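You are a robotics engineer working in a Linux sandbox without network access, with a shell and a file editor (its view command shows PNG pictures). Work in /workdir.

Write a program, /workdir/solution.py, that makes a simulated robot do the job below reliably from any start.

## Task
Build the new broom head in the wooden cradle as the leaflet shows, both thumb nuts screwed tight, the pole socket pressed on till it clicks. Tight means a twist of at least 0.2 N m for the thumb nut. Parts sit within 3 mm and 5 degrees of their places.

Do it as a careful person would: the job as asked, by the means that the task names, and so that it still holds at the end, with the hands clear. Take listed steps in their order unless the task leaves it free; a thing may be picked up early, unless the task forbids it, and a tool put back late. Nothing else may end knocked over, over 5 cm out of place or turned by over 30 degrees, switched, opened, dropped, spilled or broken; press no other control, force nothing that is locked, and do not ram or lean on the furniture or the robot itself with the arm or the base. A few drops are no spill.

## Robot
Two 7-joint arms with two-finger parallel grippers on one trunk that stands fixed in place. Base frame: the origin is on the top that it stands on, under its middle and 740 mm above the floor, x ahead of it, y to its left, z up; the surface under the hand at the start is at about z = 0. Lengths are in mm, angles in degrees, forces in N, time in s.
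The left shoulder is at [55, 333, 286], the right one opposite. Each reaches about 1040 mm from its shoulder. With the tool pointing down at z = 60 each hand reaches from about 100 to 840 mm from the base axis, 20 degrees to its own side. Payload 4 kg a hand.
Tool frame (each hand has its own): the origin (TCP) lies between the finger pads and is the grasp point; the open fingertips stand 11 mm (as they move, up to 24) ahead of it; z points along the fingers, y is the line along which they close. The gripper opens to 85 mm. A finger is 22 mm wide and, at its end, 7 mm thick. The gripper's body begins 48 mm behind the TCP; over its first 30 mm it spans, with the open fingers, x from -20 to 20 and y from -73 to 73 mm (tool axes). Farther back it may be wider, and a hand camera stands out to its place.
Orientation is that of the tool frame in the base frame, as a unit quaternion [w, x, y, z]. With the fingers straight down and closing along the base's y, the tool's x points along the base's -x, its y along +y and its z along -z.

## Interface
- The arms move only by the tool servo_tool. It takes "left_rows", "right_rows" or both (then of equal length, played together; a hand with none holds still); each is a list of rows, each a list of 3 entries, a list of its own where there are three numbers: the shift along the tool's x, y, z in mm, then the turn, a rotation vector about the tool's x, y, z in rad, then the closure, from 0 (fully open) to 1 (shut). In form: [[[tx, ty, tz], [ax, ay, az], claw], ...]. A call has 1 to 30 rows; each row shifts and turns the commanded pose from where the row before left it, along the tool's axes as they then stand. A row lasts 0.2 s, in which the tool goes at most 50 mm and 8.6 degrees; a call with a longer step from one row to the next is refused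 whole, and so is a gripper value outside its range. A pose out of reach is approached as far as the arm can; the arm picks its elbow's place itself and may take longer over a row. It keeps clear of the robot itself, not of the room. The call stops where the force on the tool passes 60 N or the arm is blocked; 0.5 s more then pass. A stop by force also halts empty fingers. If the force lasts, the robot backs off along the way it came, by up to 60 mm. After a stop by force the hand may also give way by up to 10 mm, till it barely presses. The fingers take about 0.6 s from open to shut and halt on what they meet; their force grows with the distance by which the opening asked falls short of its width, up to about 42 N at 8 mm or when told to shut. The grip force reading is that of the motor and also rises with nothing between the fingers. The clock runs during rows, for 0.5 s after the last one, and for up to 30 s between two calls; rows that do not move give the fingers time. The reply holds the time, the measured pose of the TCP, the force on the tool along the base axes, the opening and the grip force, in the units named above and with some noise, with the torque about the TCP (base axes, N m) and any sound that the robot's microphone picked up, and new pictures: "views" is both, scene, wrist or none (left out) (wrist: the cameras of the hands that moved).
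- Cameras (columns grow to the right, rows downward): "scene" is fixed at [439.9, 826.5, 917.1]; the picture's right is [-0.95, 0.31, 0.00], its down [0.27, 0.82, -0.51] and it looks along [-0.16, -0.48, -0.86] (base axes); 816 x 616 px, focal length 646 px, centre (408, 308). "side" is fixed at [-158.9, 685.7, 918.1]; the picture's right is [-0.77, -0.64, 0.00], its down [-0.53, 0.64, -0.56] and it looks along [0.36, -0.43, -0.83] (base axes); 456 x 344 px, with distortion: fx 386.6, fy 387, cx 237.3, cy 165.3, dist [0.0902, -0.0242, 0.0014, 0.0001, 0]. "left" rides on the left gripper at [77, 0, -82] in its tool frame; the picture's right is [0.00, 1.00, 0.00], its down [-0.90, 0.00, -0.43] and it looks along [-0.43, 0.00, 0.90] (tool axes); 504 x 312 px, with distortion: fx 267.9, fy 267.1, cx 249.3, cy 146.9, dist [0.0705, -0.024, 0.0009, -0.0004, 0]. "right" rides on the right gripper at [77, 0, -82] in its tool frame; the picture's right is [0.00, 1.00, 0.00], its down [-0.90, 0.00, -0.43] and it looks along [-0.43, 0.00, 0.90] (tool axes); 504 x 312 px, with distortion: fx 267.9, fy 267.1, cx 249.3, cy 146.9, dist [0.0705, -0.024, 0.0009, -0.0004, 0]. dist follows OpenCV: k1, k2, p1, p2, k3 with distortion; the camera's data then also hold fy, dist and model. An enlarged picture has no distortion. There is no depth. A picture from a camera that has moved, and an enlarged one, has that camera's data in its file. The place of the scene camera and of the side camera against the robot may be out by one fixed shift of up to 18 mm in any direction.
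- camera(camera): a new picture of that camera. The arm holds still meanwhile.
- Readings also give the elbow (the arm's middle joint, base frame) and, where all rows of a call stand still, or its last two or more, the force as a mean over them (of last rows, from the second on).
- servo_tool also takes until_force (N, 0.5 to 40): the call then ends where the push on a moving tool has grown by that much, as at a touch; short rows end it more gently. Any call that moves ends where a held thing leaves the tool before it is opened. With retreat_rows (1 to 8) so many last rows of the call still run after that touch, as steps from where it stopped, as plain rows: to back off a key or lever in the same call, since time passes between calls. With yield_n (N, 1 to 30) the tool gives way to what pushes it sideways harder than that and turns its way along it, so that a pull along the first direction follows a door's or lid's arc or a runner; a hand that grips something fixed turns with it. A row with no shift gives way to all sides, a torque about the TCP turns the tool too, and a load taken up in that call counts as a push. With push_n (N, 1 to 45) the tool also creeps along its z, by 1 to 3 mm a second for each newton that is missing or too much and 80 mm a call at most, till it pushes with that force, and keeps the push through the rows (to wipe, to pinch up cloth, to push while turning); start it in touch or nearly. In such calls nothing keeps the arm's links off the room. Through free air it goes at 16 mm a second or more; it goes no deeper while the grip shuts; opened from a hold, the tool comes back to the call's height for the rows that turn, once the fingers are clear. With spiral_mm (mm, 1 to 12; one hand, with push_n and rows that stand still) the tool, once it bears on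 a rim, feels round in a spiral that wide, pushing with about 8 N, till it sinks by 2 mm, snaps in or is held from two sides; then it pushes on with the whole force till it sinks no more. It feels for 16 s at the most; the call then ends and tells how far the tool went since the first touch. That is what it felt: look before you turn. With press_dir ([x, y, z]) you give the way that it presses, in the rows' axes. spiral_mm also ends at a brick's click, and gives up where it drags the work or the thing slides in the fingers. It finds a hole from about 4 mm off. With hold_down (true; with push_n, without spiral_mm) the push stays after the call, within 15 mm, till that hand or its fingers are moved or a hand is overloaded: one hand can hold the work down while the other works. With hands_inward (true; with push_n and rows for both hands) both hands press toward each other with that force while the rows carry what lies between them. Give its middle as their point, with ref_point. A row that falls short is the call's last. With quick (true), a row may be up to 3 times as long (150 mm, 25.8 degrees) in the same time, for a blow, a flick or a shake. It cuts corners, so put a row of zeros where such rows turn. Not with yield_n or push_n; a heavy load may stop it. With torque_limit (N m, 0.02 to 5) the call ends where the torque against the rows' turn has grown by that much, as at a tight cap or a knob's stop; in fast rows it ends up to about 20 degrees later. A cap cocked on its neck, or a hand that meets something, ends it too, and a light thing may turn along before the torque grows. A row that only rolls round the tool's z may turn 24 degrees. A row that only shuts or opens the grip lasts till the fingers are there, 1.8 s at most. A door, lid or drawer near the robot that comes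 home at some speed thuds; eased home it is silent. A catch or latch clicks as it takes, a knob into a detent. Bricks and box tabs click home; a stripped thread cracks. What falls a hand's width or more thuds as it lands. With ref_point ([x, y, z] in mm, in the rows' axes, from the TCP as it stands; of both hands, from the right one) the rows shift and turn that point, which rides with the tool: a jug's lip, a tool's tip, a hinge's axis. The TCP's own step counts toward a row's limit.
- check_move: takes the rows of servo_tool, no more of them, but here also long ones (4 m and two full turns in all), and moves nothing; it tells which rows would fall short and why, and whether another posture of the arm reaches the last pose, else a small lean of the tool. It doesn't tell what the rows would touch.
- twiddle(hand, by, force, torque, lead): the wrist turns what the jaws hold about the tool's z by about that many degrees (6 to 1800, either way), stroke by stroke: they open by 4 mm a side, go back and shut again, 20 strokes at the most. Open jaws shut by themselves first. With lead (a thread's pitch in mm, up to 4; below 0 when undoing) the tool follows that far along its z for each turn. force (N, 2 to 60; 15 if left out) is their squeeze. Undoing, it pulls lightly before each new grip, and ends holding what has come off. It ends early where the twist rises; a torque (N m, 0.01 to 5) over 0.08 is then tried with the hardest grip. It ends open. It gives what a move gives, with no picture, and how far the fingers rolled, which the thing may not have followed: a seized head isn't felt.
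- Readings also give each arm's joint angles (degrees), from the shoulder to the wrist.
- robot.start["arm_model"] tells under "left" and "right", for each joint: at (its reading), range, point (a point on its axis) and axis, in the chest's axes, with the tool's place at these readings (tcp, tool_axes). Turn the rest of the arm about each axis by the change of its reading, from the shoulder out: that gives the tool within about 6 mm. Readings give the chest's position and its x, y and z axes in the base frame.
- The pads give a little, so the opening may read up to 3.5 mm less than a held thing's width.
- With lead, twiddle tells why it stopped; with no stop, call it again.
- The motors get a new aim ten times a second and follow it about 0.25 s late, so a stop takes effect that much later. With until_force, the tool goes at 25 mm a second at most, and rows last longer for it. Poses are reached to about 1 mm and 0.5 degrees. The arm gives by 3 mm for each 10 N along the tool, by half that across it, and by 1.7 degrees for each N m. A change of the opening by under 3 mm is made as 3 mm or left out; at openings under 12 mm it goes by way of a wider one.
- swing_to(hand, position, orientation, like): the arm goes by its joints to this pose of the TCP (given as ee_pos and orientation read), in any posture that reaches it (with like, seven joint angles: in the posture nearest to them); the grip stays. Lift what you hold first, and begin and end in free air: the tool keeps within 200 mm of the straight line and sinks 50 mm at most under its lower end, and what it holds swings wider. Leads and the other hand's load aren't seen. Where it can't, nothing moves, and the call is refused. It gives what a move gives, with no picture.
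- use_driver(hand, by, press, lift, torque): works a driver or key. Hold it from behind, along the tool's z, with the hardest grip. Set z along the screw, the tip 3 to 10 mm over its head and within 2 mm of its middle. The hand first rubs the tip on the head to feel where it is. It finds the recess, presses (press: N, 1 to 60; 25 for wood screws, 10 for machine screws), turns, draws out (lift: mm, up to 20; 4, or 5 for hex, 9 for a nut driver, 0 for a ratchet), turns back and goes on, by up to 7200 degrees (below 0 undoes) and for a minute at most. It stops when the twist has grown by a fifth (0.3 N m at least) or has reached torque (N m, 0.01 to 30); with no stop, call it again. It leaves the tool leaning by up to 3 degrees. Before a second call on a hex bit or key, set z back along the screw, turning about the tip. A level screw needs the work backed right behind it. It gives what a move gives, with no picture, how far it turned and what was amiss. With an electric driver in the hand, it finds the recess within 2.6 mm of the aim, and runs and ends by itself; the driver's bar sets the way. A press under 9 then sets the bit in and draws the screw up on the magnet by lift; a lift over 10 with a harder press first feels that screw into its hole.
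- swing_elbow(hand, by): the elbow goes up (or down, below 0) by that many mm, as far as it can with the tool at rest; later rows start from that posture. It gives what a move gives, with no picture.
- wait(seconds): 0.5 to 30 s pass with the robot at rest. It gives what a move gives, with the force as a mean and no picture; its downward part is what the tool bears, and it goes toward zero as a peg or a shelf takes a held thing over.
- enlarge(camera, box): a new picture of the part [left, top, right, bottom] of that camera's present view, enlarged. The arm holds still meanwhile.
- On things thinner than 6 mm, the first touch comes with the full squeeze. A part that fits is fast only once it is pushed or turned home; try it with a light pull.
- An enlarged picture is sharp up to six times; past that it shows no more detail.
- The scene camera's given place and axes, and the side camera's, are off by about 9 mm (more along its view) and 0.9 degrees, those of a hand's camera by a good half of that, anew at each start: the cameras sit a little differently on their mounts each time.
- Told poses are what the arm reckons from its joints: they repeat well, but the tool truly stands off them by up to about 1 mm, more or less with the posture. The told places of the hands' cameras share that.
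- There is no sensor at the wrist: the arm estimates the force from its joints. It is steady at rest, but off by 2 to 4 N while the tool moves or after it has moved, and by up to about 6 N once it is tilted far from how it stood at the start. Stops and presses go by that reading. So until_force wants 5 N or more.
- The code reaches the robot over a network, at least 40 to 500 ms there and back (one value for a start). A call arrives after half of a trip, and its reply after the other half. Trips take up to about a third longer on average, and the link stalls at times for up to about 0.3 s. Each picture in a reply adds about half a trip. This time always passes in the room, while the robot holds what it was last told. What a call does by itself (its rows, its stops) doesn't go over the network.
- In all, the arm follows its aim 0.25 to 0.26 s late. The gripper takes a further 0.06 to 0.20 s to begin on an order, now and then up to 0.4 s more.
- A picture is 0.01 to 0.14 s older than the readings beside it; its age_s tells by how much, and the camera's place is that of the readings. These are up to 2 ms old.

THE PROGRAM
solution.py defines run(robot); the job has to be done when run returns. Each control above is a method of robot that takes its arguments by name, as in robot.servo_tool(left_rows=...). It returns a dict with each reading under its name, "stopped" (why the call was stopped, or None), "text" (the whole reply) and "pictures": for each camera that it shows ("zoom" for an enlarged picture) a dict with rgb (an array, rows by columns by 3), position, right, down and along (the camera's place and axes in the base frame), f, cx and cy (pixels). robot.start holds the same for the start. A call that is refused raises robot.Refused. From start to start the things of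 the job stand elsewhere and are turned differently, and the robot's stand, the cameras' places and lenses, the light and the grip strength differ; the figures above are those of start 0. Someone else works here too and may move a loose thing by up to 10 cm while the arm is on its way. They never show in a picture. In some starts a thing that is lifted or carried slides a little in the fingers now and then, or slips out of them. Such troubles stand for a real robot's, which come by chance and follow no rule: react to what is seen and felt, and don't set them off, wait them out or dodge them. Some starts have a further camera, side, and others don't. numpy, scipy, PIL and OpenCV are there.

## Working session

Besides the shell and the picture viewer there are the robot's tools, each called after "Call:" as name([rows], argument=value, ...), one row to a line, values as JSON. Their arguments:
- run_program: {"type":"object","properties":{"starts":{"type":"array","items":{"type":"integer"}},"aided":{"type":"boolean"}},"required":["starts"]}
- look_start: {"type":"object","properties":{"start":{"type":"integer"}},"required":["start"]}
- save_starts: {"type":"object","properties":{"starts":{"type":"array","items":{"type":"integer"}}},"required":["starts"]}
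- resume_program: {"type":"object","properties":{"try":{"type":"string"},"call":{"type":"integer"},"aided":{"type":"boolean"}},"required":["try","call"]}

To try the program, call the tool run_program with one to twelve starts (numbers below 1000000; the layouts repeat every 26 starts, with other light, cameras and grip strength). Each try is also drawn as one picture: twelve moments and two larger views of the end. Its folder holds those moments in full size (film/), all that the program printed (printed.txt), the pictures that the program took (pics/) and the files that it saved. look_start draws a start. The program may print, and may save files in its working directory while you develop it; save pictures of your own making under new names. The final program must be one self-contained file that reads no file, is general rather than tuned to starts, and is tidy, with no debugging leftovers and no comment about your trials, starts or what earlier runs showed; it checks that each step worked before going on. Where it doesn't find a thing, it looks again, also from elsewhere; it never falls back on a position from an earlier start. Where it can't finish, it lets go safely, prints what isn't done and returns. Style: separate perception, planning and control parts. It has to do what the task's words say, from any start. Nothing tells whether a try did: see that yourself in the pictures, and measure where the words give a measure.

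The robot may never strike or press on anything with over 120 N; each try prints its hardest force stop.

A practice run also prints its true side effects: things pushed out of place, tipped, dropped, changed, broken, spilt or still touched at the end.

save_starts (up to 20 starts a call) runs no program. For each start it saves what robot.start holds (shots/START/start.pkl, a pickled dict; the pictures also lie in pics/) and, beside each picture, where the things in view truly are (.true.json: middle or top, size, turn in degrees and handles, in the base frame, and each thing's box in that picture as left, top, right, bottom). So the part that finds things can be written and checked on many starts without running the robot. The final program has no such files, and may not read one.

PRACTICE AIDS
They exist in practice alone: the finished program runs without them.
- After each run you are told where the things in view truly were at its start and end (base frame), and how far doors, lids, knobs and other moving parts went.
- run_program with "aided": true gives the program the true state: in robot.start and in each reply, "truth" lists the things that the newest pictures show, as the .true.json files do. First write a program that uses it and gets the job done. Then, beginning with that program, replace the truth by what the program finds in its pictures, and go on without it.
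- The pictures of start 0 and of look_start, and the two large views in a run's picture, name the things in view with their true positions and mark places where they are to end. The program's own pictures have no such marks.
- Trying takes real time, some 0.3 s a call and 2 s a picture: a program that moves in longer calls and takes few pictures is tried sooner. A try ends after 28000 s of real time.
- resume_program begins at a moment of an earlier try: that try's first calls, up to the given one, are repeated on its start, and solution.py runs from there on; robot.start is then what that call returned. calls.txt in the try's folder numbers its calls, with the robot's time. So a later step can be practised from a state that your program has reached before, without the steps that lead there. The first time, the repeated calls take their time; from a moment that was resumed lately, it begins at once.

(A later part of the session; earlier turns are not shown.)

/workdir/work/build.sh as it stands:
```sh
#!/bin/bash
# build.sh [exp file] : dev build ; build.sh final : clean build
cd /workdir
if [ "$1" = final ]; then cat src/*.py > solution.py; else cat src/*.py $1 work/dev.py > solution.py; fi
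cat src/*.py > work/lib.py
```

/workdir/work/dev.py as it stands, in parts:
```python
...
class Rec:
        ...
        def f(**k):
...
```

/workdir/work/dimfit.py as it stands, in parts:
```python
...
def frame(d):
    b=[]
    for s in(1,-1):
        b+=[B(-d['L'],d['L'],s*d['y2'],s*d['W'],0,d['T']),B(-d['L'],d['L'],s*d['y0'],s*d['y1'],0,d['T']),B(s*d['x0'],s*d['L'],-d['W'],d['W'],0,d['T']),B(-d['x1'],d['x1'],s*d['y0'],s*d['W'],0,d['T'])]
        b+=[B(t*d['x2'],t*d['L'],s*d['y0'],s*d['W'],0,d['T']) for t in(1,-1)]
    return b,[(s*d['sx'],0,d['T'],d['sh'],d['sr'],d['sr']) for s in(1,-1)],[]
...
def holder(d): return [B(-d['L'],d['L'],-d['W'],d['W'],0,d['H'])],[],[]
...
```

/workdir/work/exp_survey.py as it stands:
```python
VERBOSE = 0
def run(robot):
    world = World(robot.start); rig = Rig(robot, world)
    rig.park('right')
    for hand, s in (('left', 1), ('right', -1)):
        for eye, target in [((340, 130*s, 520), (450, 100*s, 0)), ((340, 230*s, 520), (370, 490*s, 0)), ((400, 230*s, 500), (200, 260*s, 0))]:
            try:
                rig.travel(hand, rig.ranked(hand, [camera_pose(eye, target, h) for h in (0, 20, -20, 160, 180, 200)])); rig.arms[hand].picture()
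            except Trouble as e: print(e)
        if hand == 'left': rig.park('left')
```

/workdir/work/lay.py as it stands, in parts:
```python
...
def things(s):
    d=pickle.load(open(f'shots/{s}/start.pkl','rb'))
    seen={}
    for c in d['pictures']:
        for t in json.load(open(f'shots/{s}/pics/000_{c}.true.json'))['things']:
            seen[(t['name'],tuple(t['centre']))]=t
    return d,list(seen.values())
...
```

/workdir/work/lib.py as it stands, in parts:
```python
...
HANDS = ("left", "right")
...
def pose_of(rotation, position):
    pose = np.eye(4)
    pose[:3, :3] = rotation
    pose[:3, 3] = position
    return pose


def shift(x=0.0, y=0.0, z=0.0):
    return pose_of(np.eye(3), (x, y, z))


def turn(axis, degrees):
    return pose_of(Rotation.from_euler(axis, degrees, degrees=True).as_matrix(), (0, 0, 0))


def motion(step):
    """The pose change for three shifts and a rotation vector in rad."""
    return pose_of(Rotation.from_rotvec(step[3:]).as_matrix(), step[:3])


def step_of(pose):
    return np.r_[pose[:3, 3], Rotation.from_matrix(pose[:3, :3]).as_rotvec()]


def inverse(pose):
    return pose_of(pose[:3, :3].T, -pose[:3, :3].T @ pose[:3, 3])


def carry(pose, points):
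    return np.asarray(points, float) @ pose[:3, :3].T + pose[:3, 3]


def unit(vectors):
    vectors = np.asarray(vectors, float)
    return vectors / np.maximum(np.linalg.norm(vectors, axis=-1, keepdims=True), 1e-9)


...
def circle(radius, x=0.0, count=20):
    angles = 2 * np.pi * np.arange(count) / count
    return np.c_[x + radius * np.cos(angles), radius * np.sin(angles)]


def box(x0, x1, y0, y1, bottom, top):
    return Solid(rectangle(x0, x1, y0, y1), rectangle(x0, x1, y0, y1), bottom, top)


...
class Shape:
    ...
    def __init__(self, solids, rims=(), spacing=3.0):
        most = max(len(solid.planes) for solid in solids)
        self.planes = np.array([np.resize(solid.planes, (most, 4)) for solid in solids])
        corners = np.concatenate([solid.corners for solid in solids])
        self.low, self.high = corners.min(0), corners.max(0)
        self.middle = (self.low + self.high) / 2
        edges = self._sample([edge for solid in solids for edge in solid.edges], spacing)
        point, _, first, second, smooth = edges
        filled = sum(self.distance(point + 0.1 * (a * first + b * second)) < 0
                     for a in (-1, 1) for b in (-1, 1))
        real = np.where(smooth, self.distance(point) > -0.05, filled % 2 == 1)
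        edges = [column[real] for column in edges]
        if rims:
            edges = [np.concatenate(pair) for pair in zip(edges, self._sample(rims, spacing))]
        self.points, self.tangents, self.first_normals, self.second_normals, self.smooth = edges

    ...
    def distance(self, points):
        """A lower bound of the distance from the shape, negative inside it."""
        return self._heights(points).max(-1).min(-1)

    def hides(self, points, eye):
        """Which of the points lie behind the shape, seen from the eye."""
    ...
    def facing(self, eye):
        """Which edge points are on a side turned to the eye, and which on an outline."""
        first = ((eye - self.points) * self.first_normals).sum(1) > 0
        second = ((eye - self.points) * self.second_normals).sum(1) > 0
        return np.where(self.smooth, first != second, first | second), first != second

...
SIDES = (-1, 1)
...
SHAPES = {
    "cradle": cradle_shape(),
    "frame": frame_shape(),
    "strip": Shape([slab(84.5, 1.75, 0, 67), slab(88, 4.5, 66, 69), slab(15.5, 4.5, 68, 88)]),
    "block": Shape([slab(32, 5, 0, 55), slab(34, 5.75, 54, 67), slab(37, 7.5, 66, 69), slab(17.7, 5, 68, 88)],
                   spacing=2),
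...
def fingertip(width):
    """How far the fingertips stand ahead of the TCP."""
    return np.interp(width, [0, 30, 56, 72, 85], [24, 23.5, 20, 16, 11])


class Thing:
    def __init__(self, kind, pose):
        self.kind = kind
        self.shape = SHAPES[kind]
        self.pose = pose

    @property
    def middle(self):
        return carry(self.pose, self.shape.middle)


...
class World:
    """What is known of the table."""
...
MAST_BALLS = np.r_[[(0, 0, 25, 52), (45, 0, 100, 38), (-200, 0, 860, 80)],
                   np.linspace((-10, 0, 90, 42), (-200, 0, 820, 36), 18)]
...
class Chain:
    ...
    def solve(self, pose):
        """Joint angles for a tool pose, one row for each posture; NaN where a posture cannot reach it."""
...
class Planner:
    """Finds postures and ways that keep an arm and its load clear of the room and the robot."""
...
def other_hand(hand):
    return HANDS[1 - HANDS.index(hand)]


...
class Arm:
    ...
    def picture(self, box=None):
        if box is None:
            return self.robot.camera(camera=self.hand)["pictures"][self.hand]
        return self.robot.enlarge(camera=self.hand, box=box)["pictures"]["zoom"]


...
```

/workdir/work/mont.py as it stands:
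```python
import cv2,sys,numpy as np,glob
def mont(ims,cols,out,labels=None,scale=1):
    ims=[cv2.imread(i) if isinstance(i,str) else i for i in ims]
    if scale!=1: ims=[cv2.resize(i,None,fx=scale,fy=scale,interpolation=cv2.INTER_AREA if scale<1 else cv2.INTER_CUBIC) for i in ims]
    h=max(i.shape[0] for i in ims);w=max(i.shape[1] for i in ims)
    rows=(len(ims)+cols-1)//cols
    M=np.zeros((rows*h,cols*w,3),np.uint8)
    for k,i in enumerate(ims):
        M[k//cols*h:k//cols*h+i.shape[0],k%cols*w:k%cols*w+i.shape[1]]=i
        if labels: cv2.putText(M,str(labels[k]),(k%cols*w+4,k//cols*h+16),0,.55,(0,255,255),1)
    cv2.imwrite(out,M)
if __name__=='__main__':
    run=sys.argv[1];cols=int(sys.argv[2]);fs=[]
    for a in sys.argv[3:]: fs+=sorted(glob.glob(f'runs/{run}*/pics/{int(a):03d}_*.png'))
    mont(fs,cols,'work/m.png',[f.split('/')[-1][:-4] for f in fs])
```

View /workdir/work/m.png

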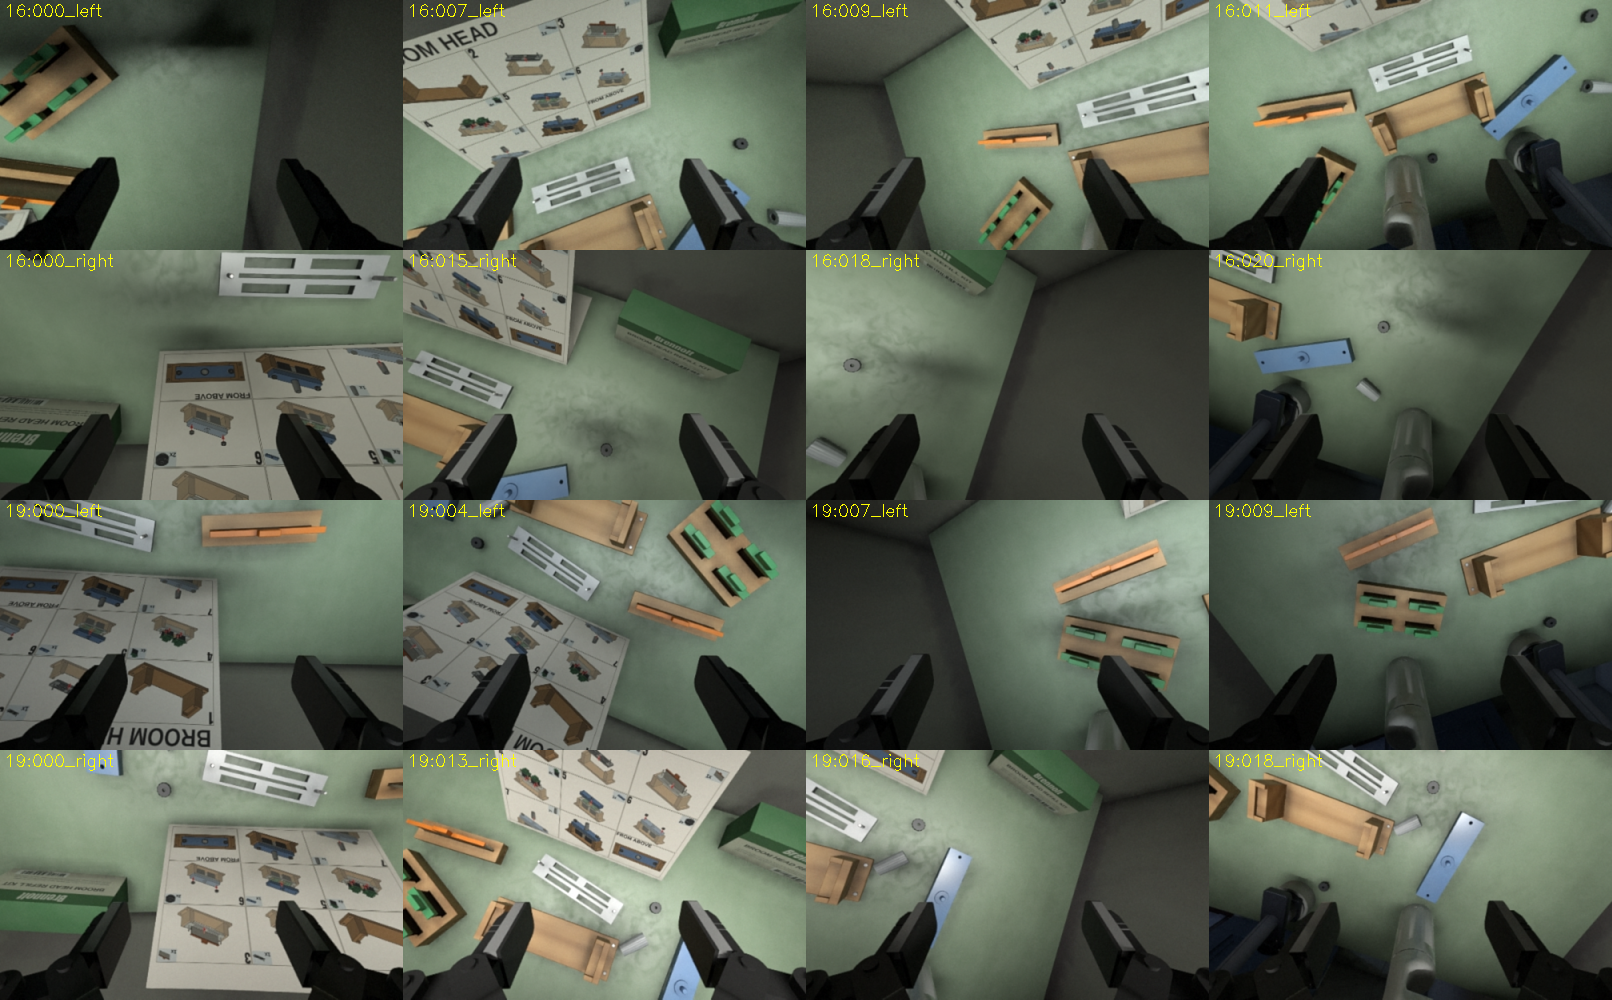

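```bash
cd /workdir/src && cat > 20_perception.py <<'E'
# ======================================================================================
# Perception
# ======================================================================================

TABLE_CHROMA = np.array([-0.095, -0.17])
LYING = {"socket": shift(-30, 0, 15) @ turn("y", 92)}
REST_HEIGHT = {"strip": 6.0, "block": 6.0}
# The colour by which each kind of thing is sought, and the height at which its outline is compared.
LOOKS = {"leaflet": ("paper", 3), "carton": ("green", 118), "cradle": ("wood", 7), "frame": ("grey", 11),
         "strip": ("orange", 74), "block": ("green", 74), "cover": ("blue", 25), "nut": ("grey", 13),
         "socket": ("grey", 15), "strip holder": ("wood", 29), "block holder": ("wood", 35)}


def ramp(values, zero, one):
    return np.clip((values - zero) / (one - zero), 0, 1)


def rest_pose(kind, x, y, heading):
    """How a thing of this kind rests on the table or in its holder."""
    return shift(x, y, REST_HEIGHT.get(kind, 0.0)) @ turn("z", heading) @ LYING.get(kind, np.eye(4))


class Camera:
    """What has been learnt of one hand camera: how it sits on its mount, and its colour cast."""

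    def __init__(self):
        self.correction = np.eye(4)
        self.table_pixels = np.zeros((0, 2))

    def learn_cast(self, rgb):
        light = np.log(cv2.blur(rgb.astype(np.float32), (5, 5))[::4, ::4].reshape(-1, 3) + 3)
        chroma = light[:, [0, 2]] - light[:, [1]]
        table = (light[:, 1] > 4) & (chroma < -0.04).all(1) & (chroma > -0.32).all(1)
        self.table_pixels = np.r_[self.table_pixels, chroma[table]]

    @property
    def gains(self):
        red, blue = np.exp(TABLE_CHROMA - np.median(self.table_pixels, axis=0))
        return np.array([red, 1, blue], np.float32)


class View:
    """A picture of a hand camera. The fingers and the given balls of the robot are masked out."""

    def __init__(self, picture, camera, tool, width, robot=()):
        self.camera = camera
        axes = Rotation.from_matrix(np.c_[picture["right"], picture["down"], picture["along"]])
        self.told = pose_of(axes.as_matrix(), picture["position"])
        self.tool = tool
        self.focal = np.array([picture["f"], picture.get("fy", picture["f"])])
        self.centre = np.array([picture["cx"], picture["cy"]])
        self.lens = picture.get("dist", np.zeros(5))
        raw = picture["rgb"].astype(np.float32)
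        self.image = cv2.GaussianBlur(raw, (0, 0), 0.7)
        self.grain = float(np.abs(raw - self.image).mean(-1)[::2, ::2].mean())
        self.size = np.array(raw.shape[1::-1])
        self.fingers = [carry(tool, solid.corners) for solid in finger_solids(width)]
        self.robot = robot
        self._colours = {}

    @property
    def pose(self):
        return self.told @ self.camera.correction

    @property
    def eye(self):
        return self.pose[:3, 3]

    def project(self, points):
        local = carry(inverse(self.pose), points)
        flat = np.clip(local[..., :2] / np.maximum(local[..., 2:], 5), -3, 3)
        x, y = flat[..., 0], flat[..., 1]
        k1, k2, p1, p2, _ = self.lens
        square = np.minimum(x * x + y * y, 1.6)
        scale = 1 + k1 * square + k2 * square ** 2
        bent = np.stack([x * scale + 2 * p1 * x * y + p2 * (square + 2 * x * x),
                         y * scale + 2 * p2 * x * y + p1 * (square + 2 * y * y)], -1)
        return np.where(local[..., 2:] > 5, bent * self.focal + self.centre, -9999.0)

    def sample(self, image, pixels, method=cv2.INTER_LINEAR):
        grid = (pixels - 0.5).astype(np.float32).reshape(len(pixels), -1, 2)
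        return cv2.remap(image, grid, None, method).reshape(pixels.shape[:-1] + image.shape[2:])

    def mask(self, screens=()):
        """One where the table is in free view, zero behind the robot and the screening things."""
        mask = np.zeros(self.size[::-1], np.float32)
        mask[3:-3, 3:-3] = 1
        around = unit(list(itertools.product((-1, 0, 1), repeat=3)))
        bodies = (self.fingers + [ball[:3] + ball[3] * around for ball in self.robot]
                  + [carry(thing.pose, thing.shape.corners) for thing in screens])
        for body in bodies:
            pixels = self.project(body)
            pixels = pixels[pixels[:, 0] > -9999]
            if len(pixels) > 2:
                cv2.fillConvexPoly(mask, cv2.convexHull(pixels.round().astype(np.int32)), 0)
        return mask

    def colour(self, name):
        """How much each pixel is of the named colour, from zero to one."""
        if not self._colours:
            light = np.log(cv2.GaussianBlur(self.image, (0, 0), 0.7) * self.camera.gains + 4)
            red, blue = light[..., 0] - light[..., 1], light[..., 2] - light[..., 1]
            bright = light[..., 1] - np.percentile(light[::4, ::4, 1], 80)
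            greenish = (red * TABLE_CHROMA[0] + blue * TABLE_CHROMA[1]) / (TABLE_CHROMA @ TABLE_CHROMA)
            warm = 0.87 * red - 0.49 * blue
            self._colours = {
                "table": ramp(greenish, 0.2, 0.45) * ramp(greenish, 1.9, 1.5) * ramp(np.abs(warm), 0.05, 0.025),
                "grey": ramp(greenish, 0.6, 0.25) * ramp(np.abs(warm), 0.09, 0.05),
                "paper": ramp(np.hypot(red - 0.03, blue + 0.07), 0.06, 0.035) * ramp(bright, -1.0, -0.6),
                "blue": ramp(-warm, 0.0, 0.05) * ramp(greenish, 0.5, 0.2) * ramp(bright, -1.7, -1.2),
                "wood": ramp(warm, 0.11, 0.18),
                "orange": ramp(warm, 0.42, 0.58),
                "green": ramp(-red, 0.18, 0.28) * ramp(-blue, 0.05, 0.15)}
        return self._colours[name].astype(np.float32)

    def box_round(self, points, margin):
        """The box to enlarge so that it holds the points and a margin in mm."""
        pixels = np.clip(self.project(points), 0, self.size)
        pad = margin * self.focal[0] / np.linalg.norm(points - self.eye, axis=1).min()
        size = self.size * np.clip(((np.ptp(pixels, axis=0) + 2 * pad) / self.size).max(), 1 / 5, 1)
        corner = np.clip((pixels.min(0) + pixels.max(0) - size) / 2, 0, self.size - size)
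        return [int(value) for value in (*corner, *(corner + size))]


# ---- Seeking things by colour and outline

def colour_map(views, colour, height, xs, ys, screens=()):
    """The colour's share at each point of a level grid, over all the views."""
    grid = np.stack([*np.meshgrid(xs, ys), np.full((len(ys), len(xs)), float(height))], -1)
    total, weight = 0.003, 0.01
    for view in views:
        pixels = view.project(grid)
        share = view.sample(view.mask(screens), pixels) * (500 / np.linalg.norm(grid - view.eye, axis=-1)) ** 2
        total, weight = total + share * view.sample(view.colour(colour), pixels), weight + share
    return (total / weight).astype(np.float32)


def propose(kind, views, bounds, screens=(), count=4):
    """Likely resting poses of a kind of thing within bounds (x0, x1, y0, y1), with their colour scores."""
    colour, height = LOOKS[kind]
    shape = SHAPES[kind]
    extent = np.linalg.norm(np.ptp(carry(rest_pose(kind, 0, 0, 0), shape.corners)[:, :2], axis=0)) / 2
    cell = 6.0 if kind in ("leaflet", "carton") else 3.0
    rim = max(9.0, 3 * cell)
    half = int((extent + rim) / cell) + 1
    xs, ys = (np.arange(low - half * cell, high + (half + 1) * cell, cell) for low, high in (bounds[:2], bounds[2:]))
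    seen = colour_map(views, colour, height, xs, ys, screens)
    offsets = np.arange(-half, half + 1) * cell
    grid = np.stack([*np.meshgrid(offsets, offsets), np.full((len(offsets),) * 2, float(height))], -1)
    level = unit(carry(inverse(rest_pose(kind, 0, 0, 0)), grid))
    inside = shape.distance(carry(inverse(rest_pose(kind, 0, 0, 0)), grid)) < 0
    around = (cv2.distanceTransform((~inside).astype(np.uint8), cv2.DIST_L2, 3) * cell <= rim) & ~inside
    pattern = (inside / inside.sum() - around / around.sum()).astype(np.float32)
    headings = [0.0] if kind == "nut" else np.arange(0, 180, np.clip(np.degrees(1.5 * cell / extent), 2, 10))
    scores = np.array([cv2.matchTemplate(seen, cv2.warpAffine(
        pattern, cv2.getRotationMatrix2D((half, half), -heading, 1), pattern.shape), cv2.TM_CCORR)
        for heading in headings])
    best, found = scores.max(0), []
    for _ in range(count):
        row, column = np.unravel_index(best.argmax(), best.shape)
        heading = headings[scores[:, row, column].argmax()]
        found.append((float(best[row, column]), rest_pose(kind, xs[column + half], ys[row + half], heading)))
        cv2.circle(best, (int(column), int(row)), int(np.clip(extent, 20, 38) / cell), -1, -1)
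    return found


def table_extent(views):
    """How far to the back, left and right the table top has been seen."""
    xs, ys = np.arange(100, 900, 5.0), np.arange(-1100, 1100, 5.0)
    table = (colour_map(views, "table", 0, xs, ys) > 0.7).astype(np.uint8)
    table = cv2.morphologyEx(table, cv2.MORPH_OPEN, np.ones((7, 7), np.uint8))
    rows, columns = np.flatnonzero(table.sum(1) > 20), np.flatnonzero(table.sum(0) > 12)
    return (xs[columns[-1]], ys[rows[-1]], ys[rows[0]]) if len(rows) and len(columns) else (0, 0, 0)


# ---- Fitting models to edges

class Edges:
    """The visible edge points of a thing in one view, each with the picture's contrast across it."""

    STEP = 0.5

    def __init__(self, view, thing, others, reach):
        shape, eye = thing.shape, carry(inverse(thing.pose), view.eye)
        points = carry(thing.pose, shape.points)
        pixels = view.project(points)
        seen, outline = shape.facing(eye)
        seen &= view.sample(cv2.erode(view.mask(), np.ones((5, 5))), pixels) > 0.99
        seen[seen] = ~shape.hides(shape.points[seen], eye)
        for other in others:
            back = inverse(other.pose)
            seen[seen] = ~other.shape.hides(carry(back, points[seen]), carry(back, view.eye))
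        chosen = np.flatnonzero(seen)
        chosen = chosen[np.unique(pixels[chosen] // 1.5, axis=0, return_index=True)[1]]
        self.points, self.outline, pixels = points[chosen], outline[chosen], pixels[chosen]
        tangents = unit(view.project(self.points + 0.1 * shape.tangents[chosen] @ thing.pose[:3, :3].T) - pixels)
        normals = tangents[:, ::-1] * (-1, 1)
        self.pixels, self.normals = pixels, normals
        self.slopes = np.stack([((view.project(self.points + 0.1 * axis) - pixels) * normals).sum(1) / 0.1
                                for axis in np.eye(3)], 1)
        self.scale = view.focal[0] / np.linalg.norm(thing.middle - view.eye)
        count = int((reach * self.scale + 4) / self.STEP)
        self.offsets = np.arange(-count, count + 1) * self.STEP
        self.slope = self.contrast = np.zeros((0, len(self.offsets)))
        if len(pixels):
            across = np.arange(-count - 2, count + 3) * self.STEP
            spots = (pixels[:, None, None] + across[:, None, None] * normals[:, None, None]
                     + np.array([-1.2, 0, 1.2])[:, None] * tangents[:, None, None])
            colours = view.sample(view.image, spots, cv2.INTER_CUBIC).mean(2)
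            self.slope = np.linalg.norm(colours[:, 4:] - colours[:, :-4], axis=-1)
            ratio = self.slope / (1.5 + view.grain + 0.06 * colours[:, 2:-2].mean(-1))
            self.contrast = ratio ** 2 / (1 + ratio ** 2)
        left, right = np.roll(self.slope, 1, 1), np.roll(self.slope, -1, 1)
        self.peaks = self.contrast * ((self.slope > left) & (self.slope >= right))
        self.peaks[:, [0, -1]] = 0
        self.places = self.offsets + self.STEP / 2 * (left - right) / np.minimum(left + right - 2 * self.slope, -1e-6)

    def jacobian(self, pivot):
        """How far each point moves across its edge, in pixels, for small motions in the pivot's axes."""
        return np.c_[self.slopes @ pivot[:3, :3], np.cross(self.points - pivot[:3, 3], self.slopes) @ pivot[:3, :3]]

    def agreement(self, expected, blur):
        """The summed contrast for each row of expected offsets."""
        if not len(self.points):
            return np.zeros(len(expected))
        spread = np.exp(-0.5 * ((self.offsets[:, None] - self.offsets) / blur) ** 2)
        soft = np.minimum(self.peaks @ spread, 1) * np.where(self.outline, 1, 0.6)[:, None]
        index = np.clip(((expected - self.offsets[0]) / self.STEP).round().astype(int), 0, len(self.offsets) - 1)
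        return soft[np.arange(len(soft)), index].sum(1)

    def nearest(self, expected, window):
        """The offset and the weight of the picture's edge that is nearest to each expected offset."""
        merit = self.peaks * np.exp(-0.5 * ((self.offsets - expected[:, None]) / window) ** 2)
        rows, best = np.arange(len(merit)), merit.argmax(1)
        return np.where(merit[rows, best] > 0, self.places[rows, best], 0), merit[rows, best]


def sweep(edge_sets, pivot, spread):
    """The best motion on a grid over the three widest of the six spreads."""
    jacobians = [edges.jacobian(pivot) for edges in edge_sets]
    whole = np.concatenate(jacobians)
    effect = spread * np.sqrt((whole ** 2).mean(0))
    effect[np.argsort(effect)[:3]] = 0
    counts = np.minimum(np.ceil(effect / 0.7), 10).astype(int)
    blur = max(0.8, (effect / np.maximum(counts, 1)).max() * 0.7)
    steps = np.array(list(itertools.product(*(np.arange(-n, n + 1) / max(n, 1) for n in counts))))
    score = sum(edges.agreement((steps * spread) @ jacobian.T, blur) for edges, jacobian in zip(edge_sets, jacobians))
    return steps[(score * (1 - 0.02 * (steps ** 2).sum(1))).argmax()] * spread


def settle(edge_sets, jacobians, expected, spread, so_far):
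    """Robust least squares for a motion, with the whole motion so far held within the spread."""
    jacobian, expected = np.concatenate(jacobians), list(expected)
    prior = 1 / np.maximum(spread, 1e-6) ** 2
    for window in (1.6, 1.3, 1.0, 0.8, 0.8):
        found = [edges.nearest(each, window) for edges, each in zip(edge_sets, expected)]
        offsets, weights = (np.concatenate(column) for column in zip(*found))
        weighted = jacobian.T * weights
        step = np.linalg.solve(weighted @ jacobian + np.diag(prior), weighted @ offsets - prior * so_far)
        expected = [each @ step for each in jacobians]
    return step


def fit(thing, views, spread, others=(), axes=None):
    """Moves a thing onto its edges in the views and returns the share of its outline that is borne out.

    The spread gives three shifts in mm and three turns in degrees, along the given axes at the thing's middle.
    """
    pivot = pose_of(np.eye(3) if axes is None else axes, thing.middle)
    spread = np.r_[spread[:3], np.radians(spread[3:])]
    radius = np.linalg.norm(thing.shape.high - thing.shape.low) / 2
    total = np.zeros(6)
    for narrowing in (1, 0.3, 0):
        reach = narrowing * (1.3 * spread[:3].max() + radius * spread[3:].max())
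        edge_sets = [Edges(view, thing, others, reach) for view in views]
        edge_sets = [edges for edges in edge_sets if len(edges.points) > 5]
        if not edge_sets:
            return 0.0
        jacobians = [edges.jacobian(pivot) for edges in edge_sets]
        step = sweep(edge_sets, pivot, spread * narrowing) if narrowing else np.zeros(6)
        step = settle(edge_sets, jacobians, [each @ step for each in jacobians], spread, total)
        thing.pose = pivot @ motion(step) @ inverse(pivot) @ thing.pose
        pivot, total = pose_of(pivot[:3, :3], thing.middle), total + step
    weights = [edges.nearest(jacobian @ step, max(1.0, 0.5 * edges.scale))[1][edges.outline]
               for edges, jacobian in zip(edge_sets, jacobians)]
    return float(np.concatenate(weights).sum() / (sum(map(len, weights)) + 5))


def calibrate(views, target, others):
    """Corrects a camera's mount, and the pose of a fixed target, from views of it at several turns of the hand."""
    camera = views[0].camera
    spread = np.array([6, 6, 6, 0.015, 0.015, 0.015, 50, 50, 0.02, 1e-5, 1e-5, 0.2])
    for reach in (12.0, 3.0, 0.0):
        pivot = pose_of(np.eye(3), target.middle)
        edge_sets, jacobians, expected = [], [], []
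        for view in views:
            edges = Edges(view, target, others, 2 * reach)
            own = edges.jacobian(pivot)
            step = np.zeros(6)
            if reach and len(own) > 20:
                step = sweep([edges], pivot, reach * np.array([1, 1, 0, 0, 0, 0.004]))
                step = settle([edges], [own], [own @ step], np.array([9, 9, 5, 0.01, 0.01, 0.05]), 0)
            edge_sets.append(edges)
            jacobians.append(np.c_[-edges.jacobian(view.pose), own])
            expected.append(own @ step)
        step = settle(edge_sets, jacobians, expected, spread, np.r_[step_of(camera.correction), np.zeros(6)])
        camera.correction = camera.correction @ motion(step[:6])
        target.pose = pivot @ motion(step[6:]) @ inverse(pivot) @ target.pose
    return min(fit(Thing(target.kind, target.pose), [view], [0.2, 0.2, 0.2, 0, 0, 0.1], others) for view in views)


E
sed -i '/level = unit(carry/d' 20_perception.py
python3 - <<'E'
p='00_geometry.py';s=open(p).read()
s=s.replace("""        corners = np.concatenate([solid.corners for solid in solids])
        self.low, self.high = corners.min(0), corners.max(0)""","""        self.corners = np.concatenate([solid.corners for solid in solids])
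        self.low, self.high = self.corners.min(0), self.corners.max(0)""")
open(p,'w').write(s)
p='10_parts.py';s=open(p).read()
s=s.replace("""class Thing:""","""def finger_solids(width):
    \"\"\"The fingers as far as the hand camera sees them, in the tool frame.\"\"\"
    half, tip = width / 2, fingertip(width)
    solids = []
    for side in SIDES:
        solids += [box(-11.5, 11.5, side * (half - 0.5), side * (half + 8), tip - 40, tip + 0.5),
                   box(-9, 9, side * half, side * (half + 14), tip - 45, tip - 12),
                   box(-19, 19, side * (half + 1), side * (half + 40), tip - 62, tip - 40)]
    return solids


class Thing:""")
open(p,'w').write(s)
E
cd ..; work/build.sh work/exp_survey.py
cat > work/pv.py <<'E'
import sys,pickle,glob,time,json
sys.path.insert(0,'/workdir/work')
from lib import *
import lib
from mont import mont
np.set_printoptions(precision=2,suppress=True,linewidth=170)
KIND={'slotted frame':'frame','bristle block':'block','squeegee strip':'strip','head cover':'cover','thumb nut':'nut','pole socket':'socket','bristle holder':'block holder','strip holder':'strip holder','leaflet':'leaflet','refill carton':'carton'}
def load(run):
    L=pickle.load(open(glob.glob(f'/workdir/runs/{run}/log.pkl')[0],'rb'));st=L[0][2]
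    world=World(st);pl=Planner(st,world);cams={h:Camera() for h in HANDS};R=dict(st);views=[];truth={}
    for i,(n,k,o) in enumerate(L):
        R.update(o)
        for t in o.get('truth',[]): truth.setdefault((t['name'],tuple(t['centre'])),t)
        for c,p in o.get('pictures',{}).items():
            h=k['camera'] if c=='zoom' else c
            if h not in HANDS: continue
            tool=pose_of(Rotation.from_quat(np.roll(R[h+'_orientation'],-1)).as_matrix(),R[h+'_ee_pos'])
            if c!='zoom': cams[h].learn_cast(p['rgb'])
            oh=other_hand(h)
            v=View(p,cams[h],tool,R[h+'_gripper_width'],np.r_[MAST_BALLS,pl.body(h,R[h+'_joint angles'])[:15],pl.body(oh,R[oh+'_joint angles'])]*[1,1,1,.9]);v.i=i;v.hand=h;v.rgb=p['rgb'];v.zoom=c=='zoom';v.w=R[h+'_gripper_width'];views.append(v)
    return L,views,[t for t in truth.values() if t['name'] in KIND]
def draw(v,things,sc=1,gain=1.2,gamma=1,mask=False):
    im=255*(v.rgb[...,::-1]/255.*gain).clip(0,1)**gamma
    if mask: im[...,2]=np.where(v.mask()>.5,im[...,2],im[...,2]*.5+90)
    im=cv2.resize(im.astype(np.uint8),None,fx=sc,fy=sc,interpolation=cv2.INTER_CUBIC)
    for t in things:
        e=Edges(v,t,[o for o in things if o is not t],0)
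        if not len(e.points): continue
        off,w=e.nearest(np.zeros(len(e.points)),1.)
        for a,b in zip(e.pixels,w): 
            x,y=int(a[0]*sc),int(a[1]*sc);im[y:y+1+(sc>1),x:x+1+(sc>1)]=(0,255,255) if b>.4 else(0,0,255)
    return im
def yaw(T,kind=''): 
    a=T[:3,2] if kind=='socket' else T[:3,0]
    return np.degrees(np.arctan2(a[1],a[0]))
E
cat > /tmp/d.py <<'E'
import sys; sys.path.insert(0,'/workdir/work')
from pv import *
for run in sorted(glob.glob('/workdir/runs/009*'))+glob.glob('/workdir/runs/008_start0'):
    run=run.split('/')[-1]
    L,views,truth=load(run);t0=time.time();print(run,table_extent(views));scr=[];things=[]
    for kind in ['leaflet','carton','cradle','frame','cover','strip','block','strip holder','block holder','socket','nut']:
        n={'block':4,'nut':2}.get(kind,1);out=[]
        for i,(sc,T) in enumerate(propose(kind,views,(30,740,-760,900),scr,n+1)):
            th=Thing(kind,T);big=kind in('leaflet','carton');su=fit(th,views,[25,25,0,0,0,3] if big else [7,7,0,0,0,0 if kind=='nut' else 8 if kind in('socket','block') else 3],things)
            d=[np.linalg.norm(th.middle[:2]-t['centre'][:2]) for t in truth if KIND[t['name']]==kind]
            out.append('%.2f/%.2f(%s)'%(sc,su,'%.0f'%min(d) if d else '-'))
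            if i<n and sc>.15: things.append(th); scr+=[th] if big else []
        print(' ',kind[:2]+kind[5:7],*out,end=' |')
    print(' %.0fs'%(time.time()-t0))
    if run=='009_start16': mont([draw(v,things,mask=True) for v in views],3,'/workdir/work/m.png')
E
python3 /tmp/d.py
```

```text
009_start12 (np.float64(740.0), np.float64(670.0), np.float64(-760.0))
  leet 0.31/0.24(97) 0.30/0.24(142) |  can 0.41/0.37(24) 0.30/0.28(6) |  cre 0.62/0.59(-) 0.53/0.38(-) |  fr 0.56/0.64(1) 0.31/0.39(94) |  co 0.68/0.55(3) 0.60/0.46(36) |  st 0.71/0.66(5) 0.55/0.58(33) |  bl 0.71/0.52(0) 0.70/0.46(4) 0.59/0.63(0) 0.57/0.60(1) 0.44/0.18(887) |  st h 0.74/0.77(2) 0.58/0.56(36) |  bl h 0.70/0.34(252) 0.68/0.36(169) |  sot 0.55/0.51(2) 0.51/0.49(267) |  nu 0.63/0.58(3) 0.60/0.58(2) 0.43/0.00(143) | 8s
009_start13 (np.float64(735.0), np.float64(620.0), np.float64(-805.0))
  leet 0.31/0.29(89) 0.29/0.24(132) |  can 0.54/0.42(2) 0.43/0.33(18) |  cre 0.62/0.48(-) 0.49/0.36(-) |  fr 0.51/0.65(5) 0.31/0.40(96) |  co 0.62/0.65(5) 0.55/0.55(30) |  st 0.34/0.46(5) 0.29/0.37(31) |  bl 0.62/0.52(7) 0.59/0.54(7) 0.54/0.30(934) 0.54/0.52(6) 0.50/0.42(4) |  st h 0.62/0.44(6) 0.50/0.44(233) |  bl h 0.69/0.26(313) 0.64/0.37(227) |  sot 0.70/0.58(9) 0.56/0.45(451) |  nu 0.70/0.60(7) 0.68/0.56(3) 0.53/0.41(103) | 8s
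009_start16 (np.float64(650.0), np.float64(920.0), np.float64(-500.0))
  leet 0.39/0.26(274) 0.37/0.26(277) |  can 0.65/0.51(4) 0.52/0.30(59) |  cre 0.60/0.58(-) 0.48/0.15(-) |  fr 0.57/0.65(3) 0.32/0.49(99) |  co 0.72/0.67(6) 0.58/0.52(40) |  st 0.54/0.69(5) 0.41/0.48(30) |  bl 0.72/0.55(2) 0.71/0.53(3) 0.71/0.57(4) 0.66/0.61(8) 0.45/0.51(21) |  st h 0.63/0.73(6) 0.51/0.44(26) |  bl h 0.67/0.43(313) 0.64/0.41(395) |  sot 0.63/0.55(2) 0.56/0.43(340) |  nu 0.62/0.55(6) 0.56/0.73(3) 0.47/0.44(180) | 8s
009_start17 (np.float64(750.0), np.float64(915.0), np.float64(-505.0))
  leet 0.39/0.46(167) 0.34/0.61(5) |  can 0.55/0.53(-) 0.46/0.45(-) |  cre 0.72/0.57(-) 0.56/0.40(-) |  fr 0.55/0.66(3) 0.32/0.38(94) |  co 0.73/0.62(3) 0.61/0.42(32) |  st 0.72/0.63(2) 0.57/0.36(35) |  bl 0.74/0.55(2) 0.70/0.57(3) 0.64/0.56(3) 0.61/0.59(3) 0.39/0.46(48) |  st h 0.74/0.57(2) 0.59/0.38(37) |  bl h 0.66/0.32(363) 0.66/0.36(278) |  sot 0.73/0.58(2) 0.51/0.44(294) |  nu 0.62/0.60(4) 0.62/0.57(6) 0.54/0.61(180) | 8s
009_start19 (np.float64(695.0), np.float64(665.0), np.float64(-750.0))
  leet 0.28/0.38(95) 0.28/0.27(129) |  can 0.52/0.48(-) 0.47/0.21(-) |  cre 0.56/0.47(-) 0.47/0.35(-) |  fr 0.38/0.49(7) 0.28/0.34(91) |  co 0.63/0.46(9) 0.47/0.34(32) |  st 0.45/0.54(10) 0.35/0.42(51) |  bl 0.43/0.45(7) 0.39/0.49(8) 0.38/0.43(7) 0.30/0.39(12) 0.17/0.24(46) |  st h 0.73/0.50(9) 0.63/0.39(33) |  bl h 0.67/0.25(374) 0.62/0.19(269) |  sot 0.63/0.45(8) 0.42/0.29(91) |  nu 0.57/0.48(2) 0.49/0.57(12) 0.42/0.34(114) | 9s
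009_start2 (np.float64(745.0), np.float64(1045.0), np.float64(-395.0))
  leet 0.34/0.32(218) 0.32/0.58(6) |  can 0.58/0.42(3) 0.45/0.32(15) |  cre 0.53/0.44(-) 0.48/0.39(-) |  fr 0.39/0.59(10) 0.28/0.33(818) |  co 0.59/0.41(7) 0.51/0.37(37) |  st 0.50/0.60(9) 0.42/0.48(22) |  bl 0.49/0.47(11) 0.45/0.51(11) 0.37/0.44(12) 0.34/0.45(10) 0.27/0.41(27) |  st h 0.59/0.47(10) 0.43/0.34(43) |  bl h 0.66/0.15(157) 0.65/0.30(315) |  sot 0.55/0.47(11) 0.42/0.35(325) |  nu 0.63/0.61(10) 0.42/0.54(11) 0.40/0.46(80) | 8s
009_start3 (np.float64(745.0), np.float64(620.0), np.float64(-800.0))
  leet 0.29/0.25(213) 0.28/0.23(168) |  can 0.44/0.36(6) 0.41/0.29(13) |  cre 0.60/0.53(-) 0.49/0.36(-) |  fr 0.47/0.58(4) 0.28/0.34(102) |  co 0.64/0.78(7) 0.55/0.59(29) |  st 0.58/0.58(4) 0.44/0.40(39) |  bl 0.61/0.55(3) 0.59/0.46(5) 0.45/0.38(891) 0.43/0.41(2) 0.36/0.43(3) |  st h 0.70/0.56(1) 0.56/0.44(140) |  bl h 0.72/0.32(362) 0.70/0.30(254) |  sot 0.65/0.42(8) 0.52/0.45(331) |  nu 0.61/0.71(8) 0.53/0.00(213) 0.51/0.58(4) | 9s
009_start4 (np.float64(695.0), np.float64(970.0), np.float64(-445.0))
  leet 0.35/0.53(4) 0.30/0.29(175) |  can 0.60/0.50(3) 0.46/0.25(21) |  cre 0.62/0.49(-) 0.46/0.30(-) |  fr 0.65/0.70(5) 0.37/0.48(100) |  co 0.64/0.58(4) 0.48/0.41(29) |  st 0.67/0.55(2) 0.50/0.41(33) |  bl 0.64/0.47(2) 0.63/0.44(3) 0.61/0.49(3) 0.61/0.49(3) 0.29/0.32(42) |  st h 0.49/0.64(1) 0.48/0.39(183) |  bl h 0.64/0.20(373) 0.64/0.34(267) |  sot 0.64/0.47(1) 0.54/0.40(122) |  nu 0.66/0.53(4) 0.60/0.58(4) 0.44/0.42(304) | 8s
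009_start5 (np.float64(760.0), np.float64(615.0), np.float64(-795.0))
  leet 0.34/0.32(175) 0.29/0.30(122) |  can 0.50/0.27(63) 0.50/0.37(6) |  cre 0.56/0.50(-) 0.49/0.23(-) |  fr 0.53/0.66(7) 0.29/0.40(93) |  co 0.62/0.74(5) 0.49/0.53(29) |  st 0.25/0.58(7) 0.19/0.34(40) |  bl 0.60/0.46(9) 0.60/0.49(9) 0.56/0.44(11) 0.56/0.39(10) 0.46/0.49(880) |  st h 0.56/0.50(8) 0.52/0.33(249) |  bl h 0.71/0.32(368) 0.69/0.31(261) |  sot 0.65/0.43(4) 0.48/0.41(402) |  nu 0.59/0.61(4) 0.52/0.61(5) 0.40/0.00(251) | 9s
009_start8 (np.float64(760.0), np.float64(925.0), np.float64(-495.0))
  leet 0.34/0.28(156) 0.34/0.49(166) |  can 0.59/0.49(-) 0.44/0.32(-) |  cre 0.62/0.46(-) 0.49/0.27(-) |  fr 0.41/0.49(10) 0.29/0.27(787) |  co 0.69/0.52(7) 0.56/0.41(31) |  st 0.70/0.73(9) 0.54/0.52(33) |  bl 0.72/0.59(8) 0.68/0.50(8) 0.58/0.55(8) 0.57/0.55(10) 0.33/0.42(44) |  st h 0.74/0.55(22) 0.70/0.72(33) |  bl h 0.65/0.30(200) 0.64/0.28(284) |  sot 0.66/0.48(6) 0.40/0.31(341) |  nu 0.48/0.39(172) 0.44/0.48(137) 0.42/0.44(12) | 8s
008_start0 (np.float64(735.0), np.float64(1020.0), np.float64(-395.0))
  leet 0.34/0.41(163) 0.32/0.14(939) |  can 0.48/0.39(7) 0.40/0.23(58) |  cre 0.57/0.53(-) 0.44/0.39(-) |  fr 0.35/0.60(7) 0.21/0.28(627) |  co 0.53/0.39(8) 0.44/0.23(19) |  st 0.30/0.45(9) 0.22/0.41(32) |  bl 0.37/0.55(5) 0.33/0.30(722) 0.30/0.55(6) 0.28/0.56(8) 0.24/0.50(7) |  st h 0.56/0.56(231) 0.54/0.50(7) |  bl h 0.69/0.34(316) 0.68/0.26(223) |  sot 0.53/0.43(7) 0.48/0.41(284) |  nu 0.35/0.00(65) 0.35/0.00(70) 0.32/0.45(9) | 10s
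```

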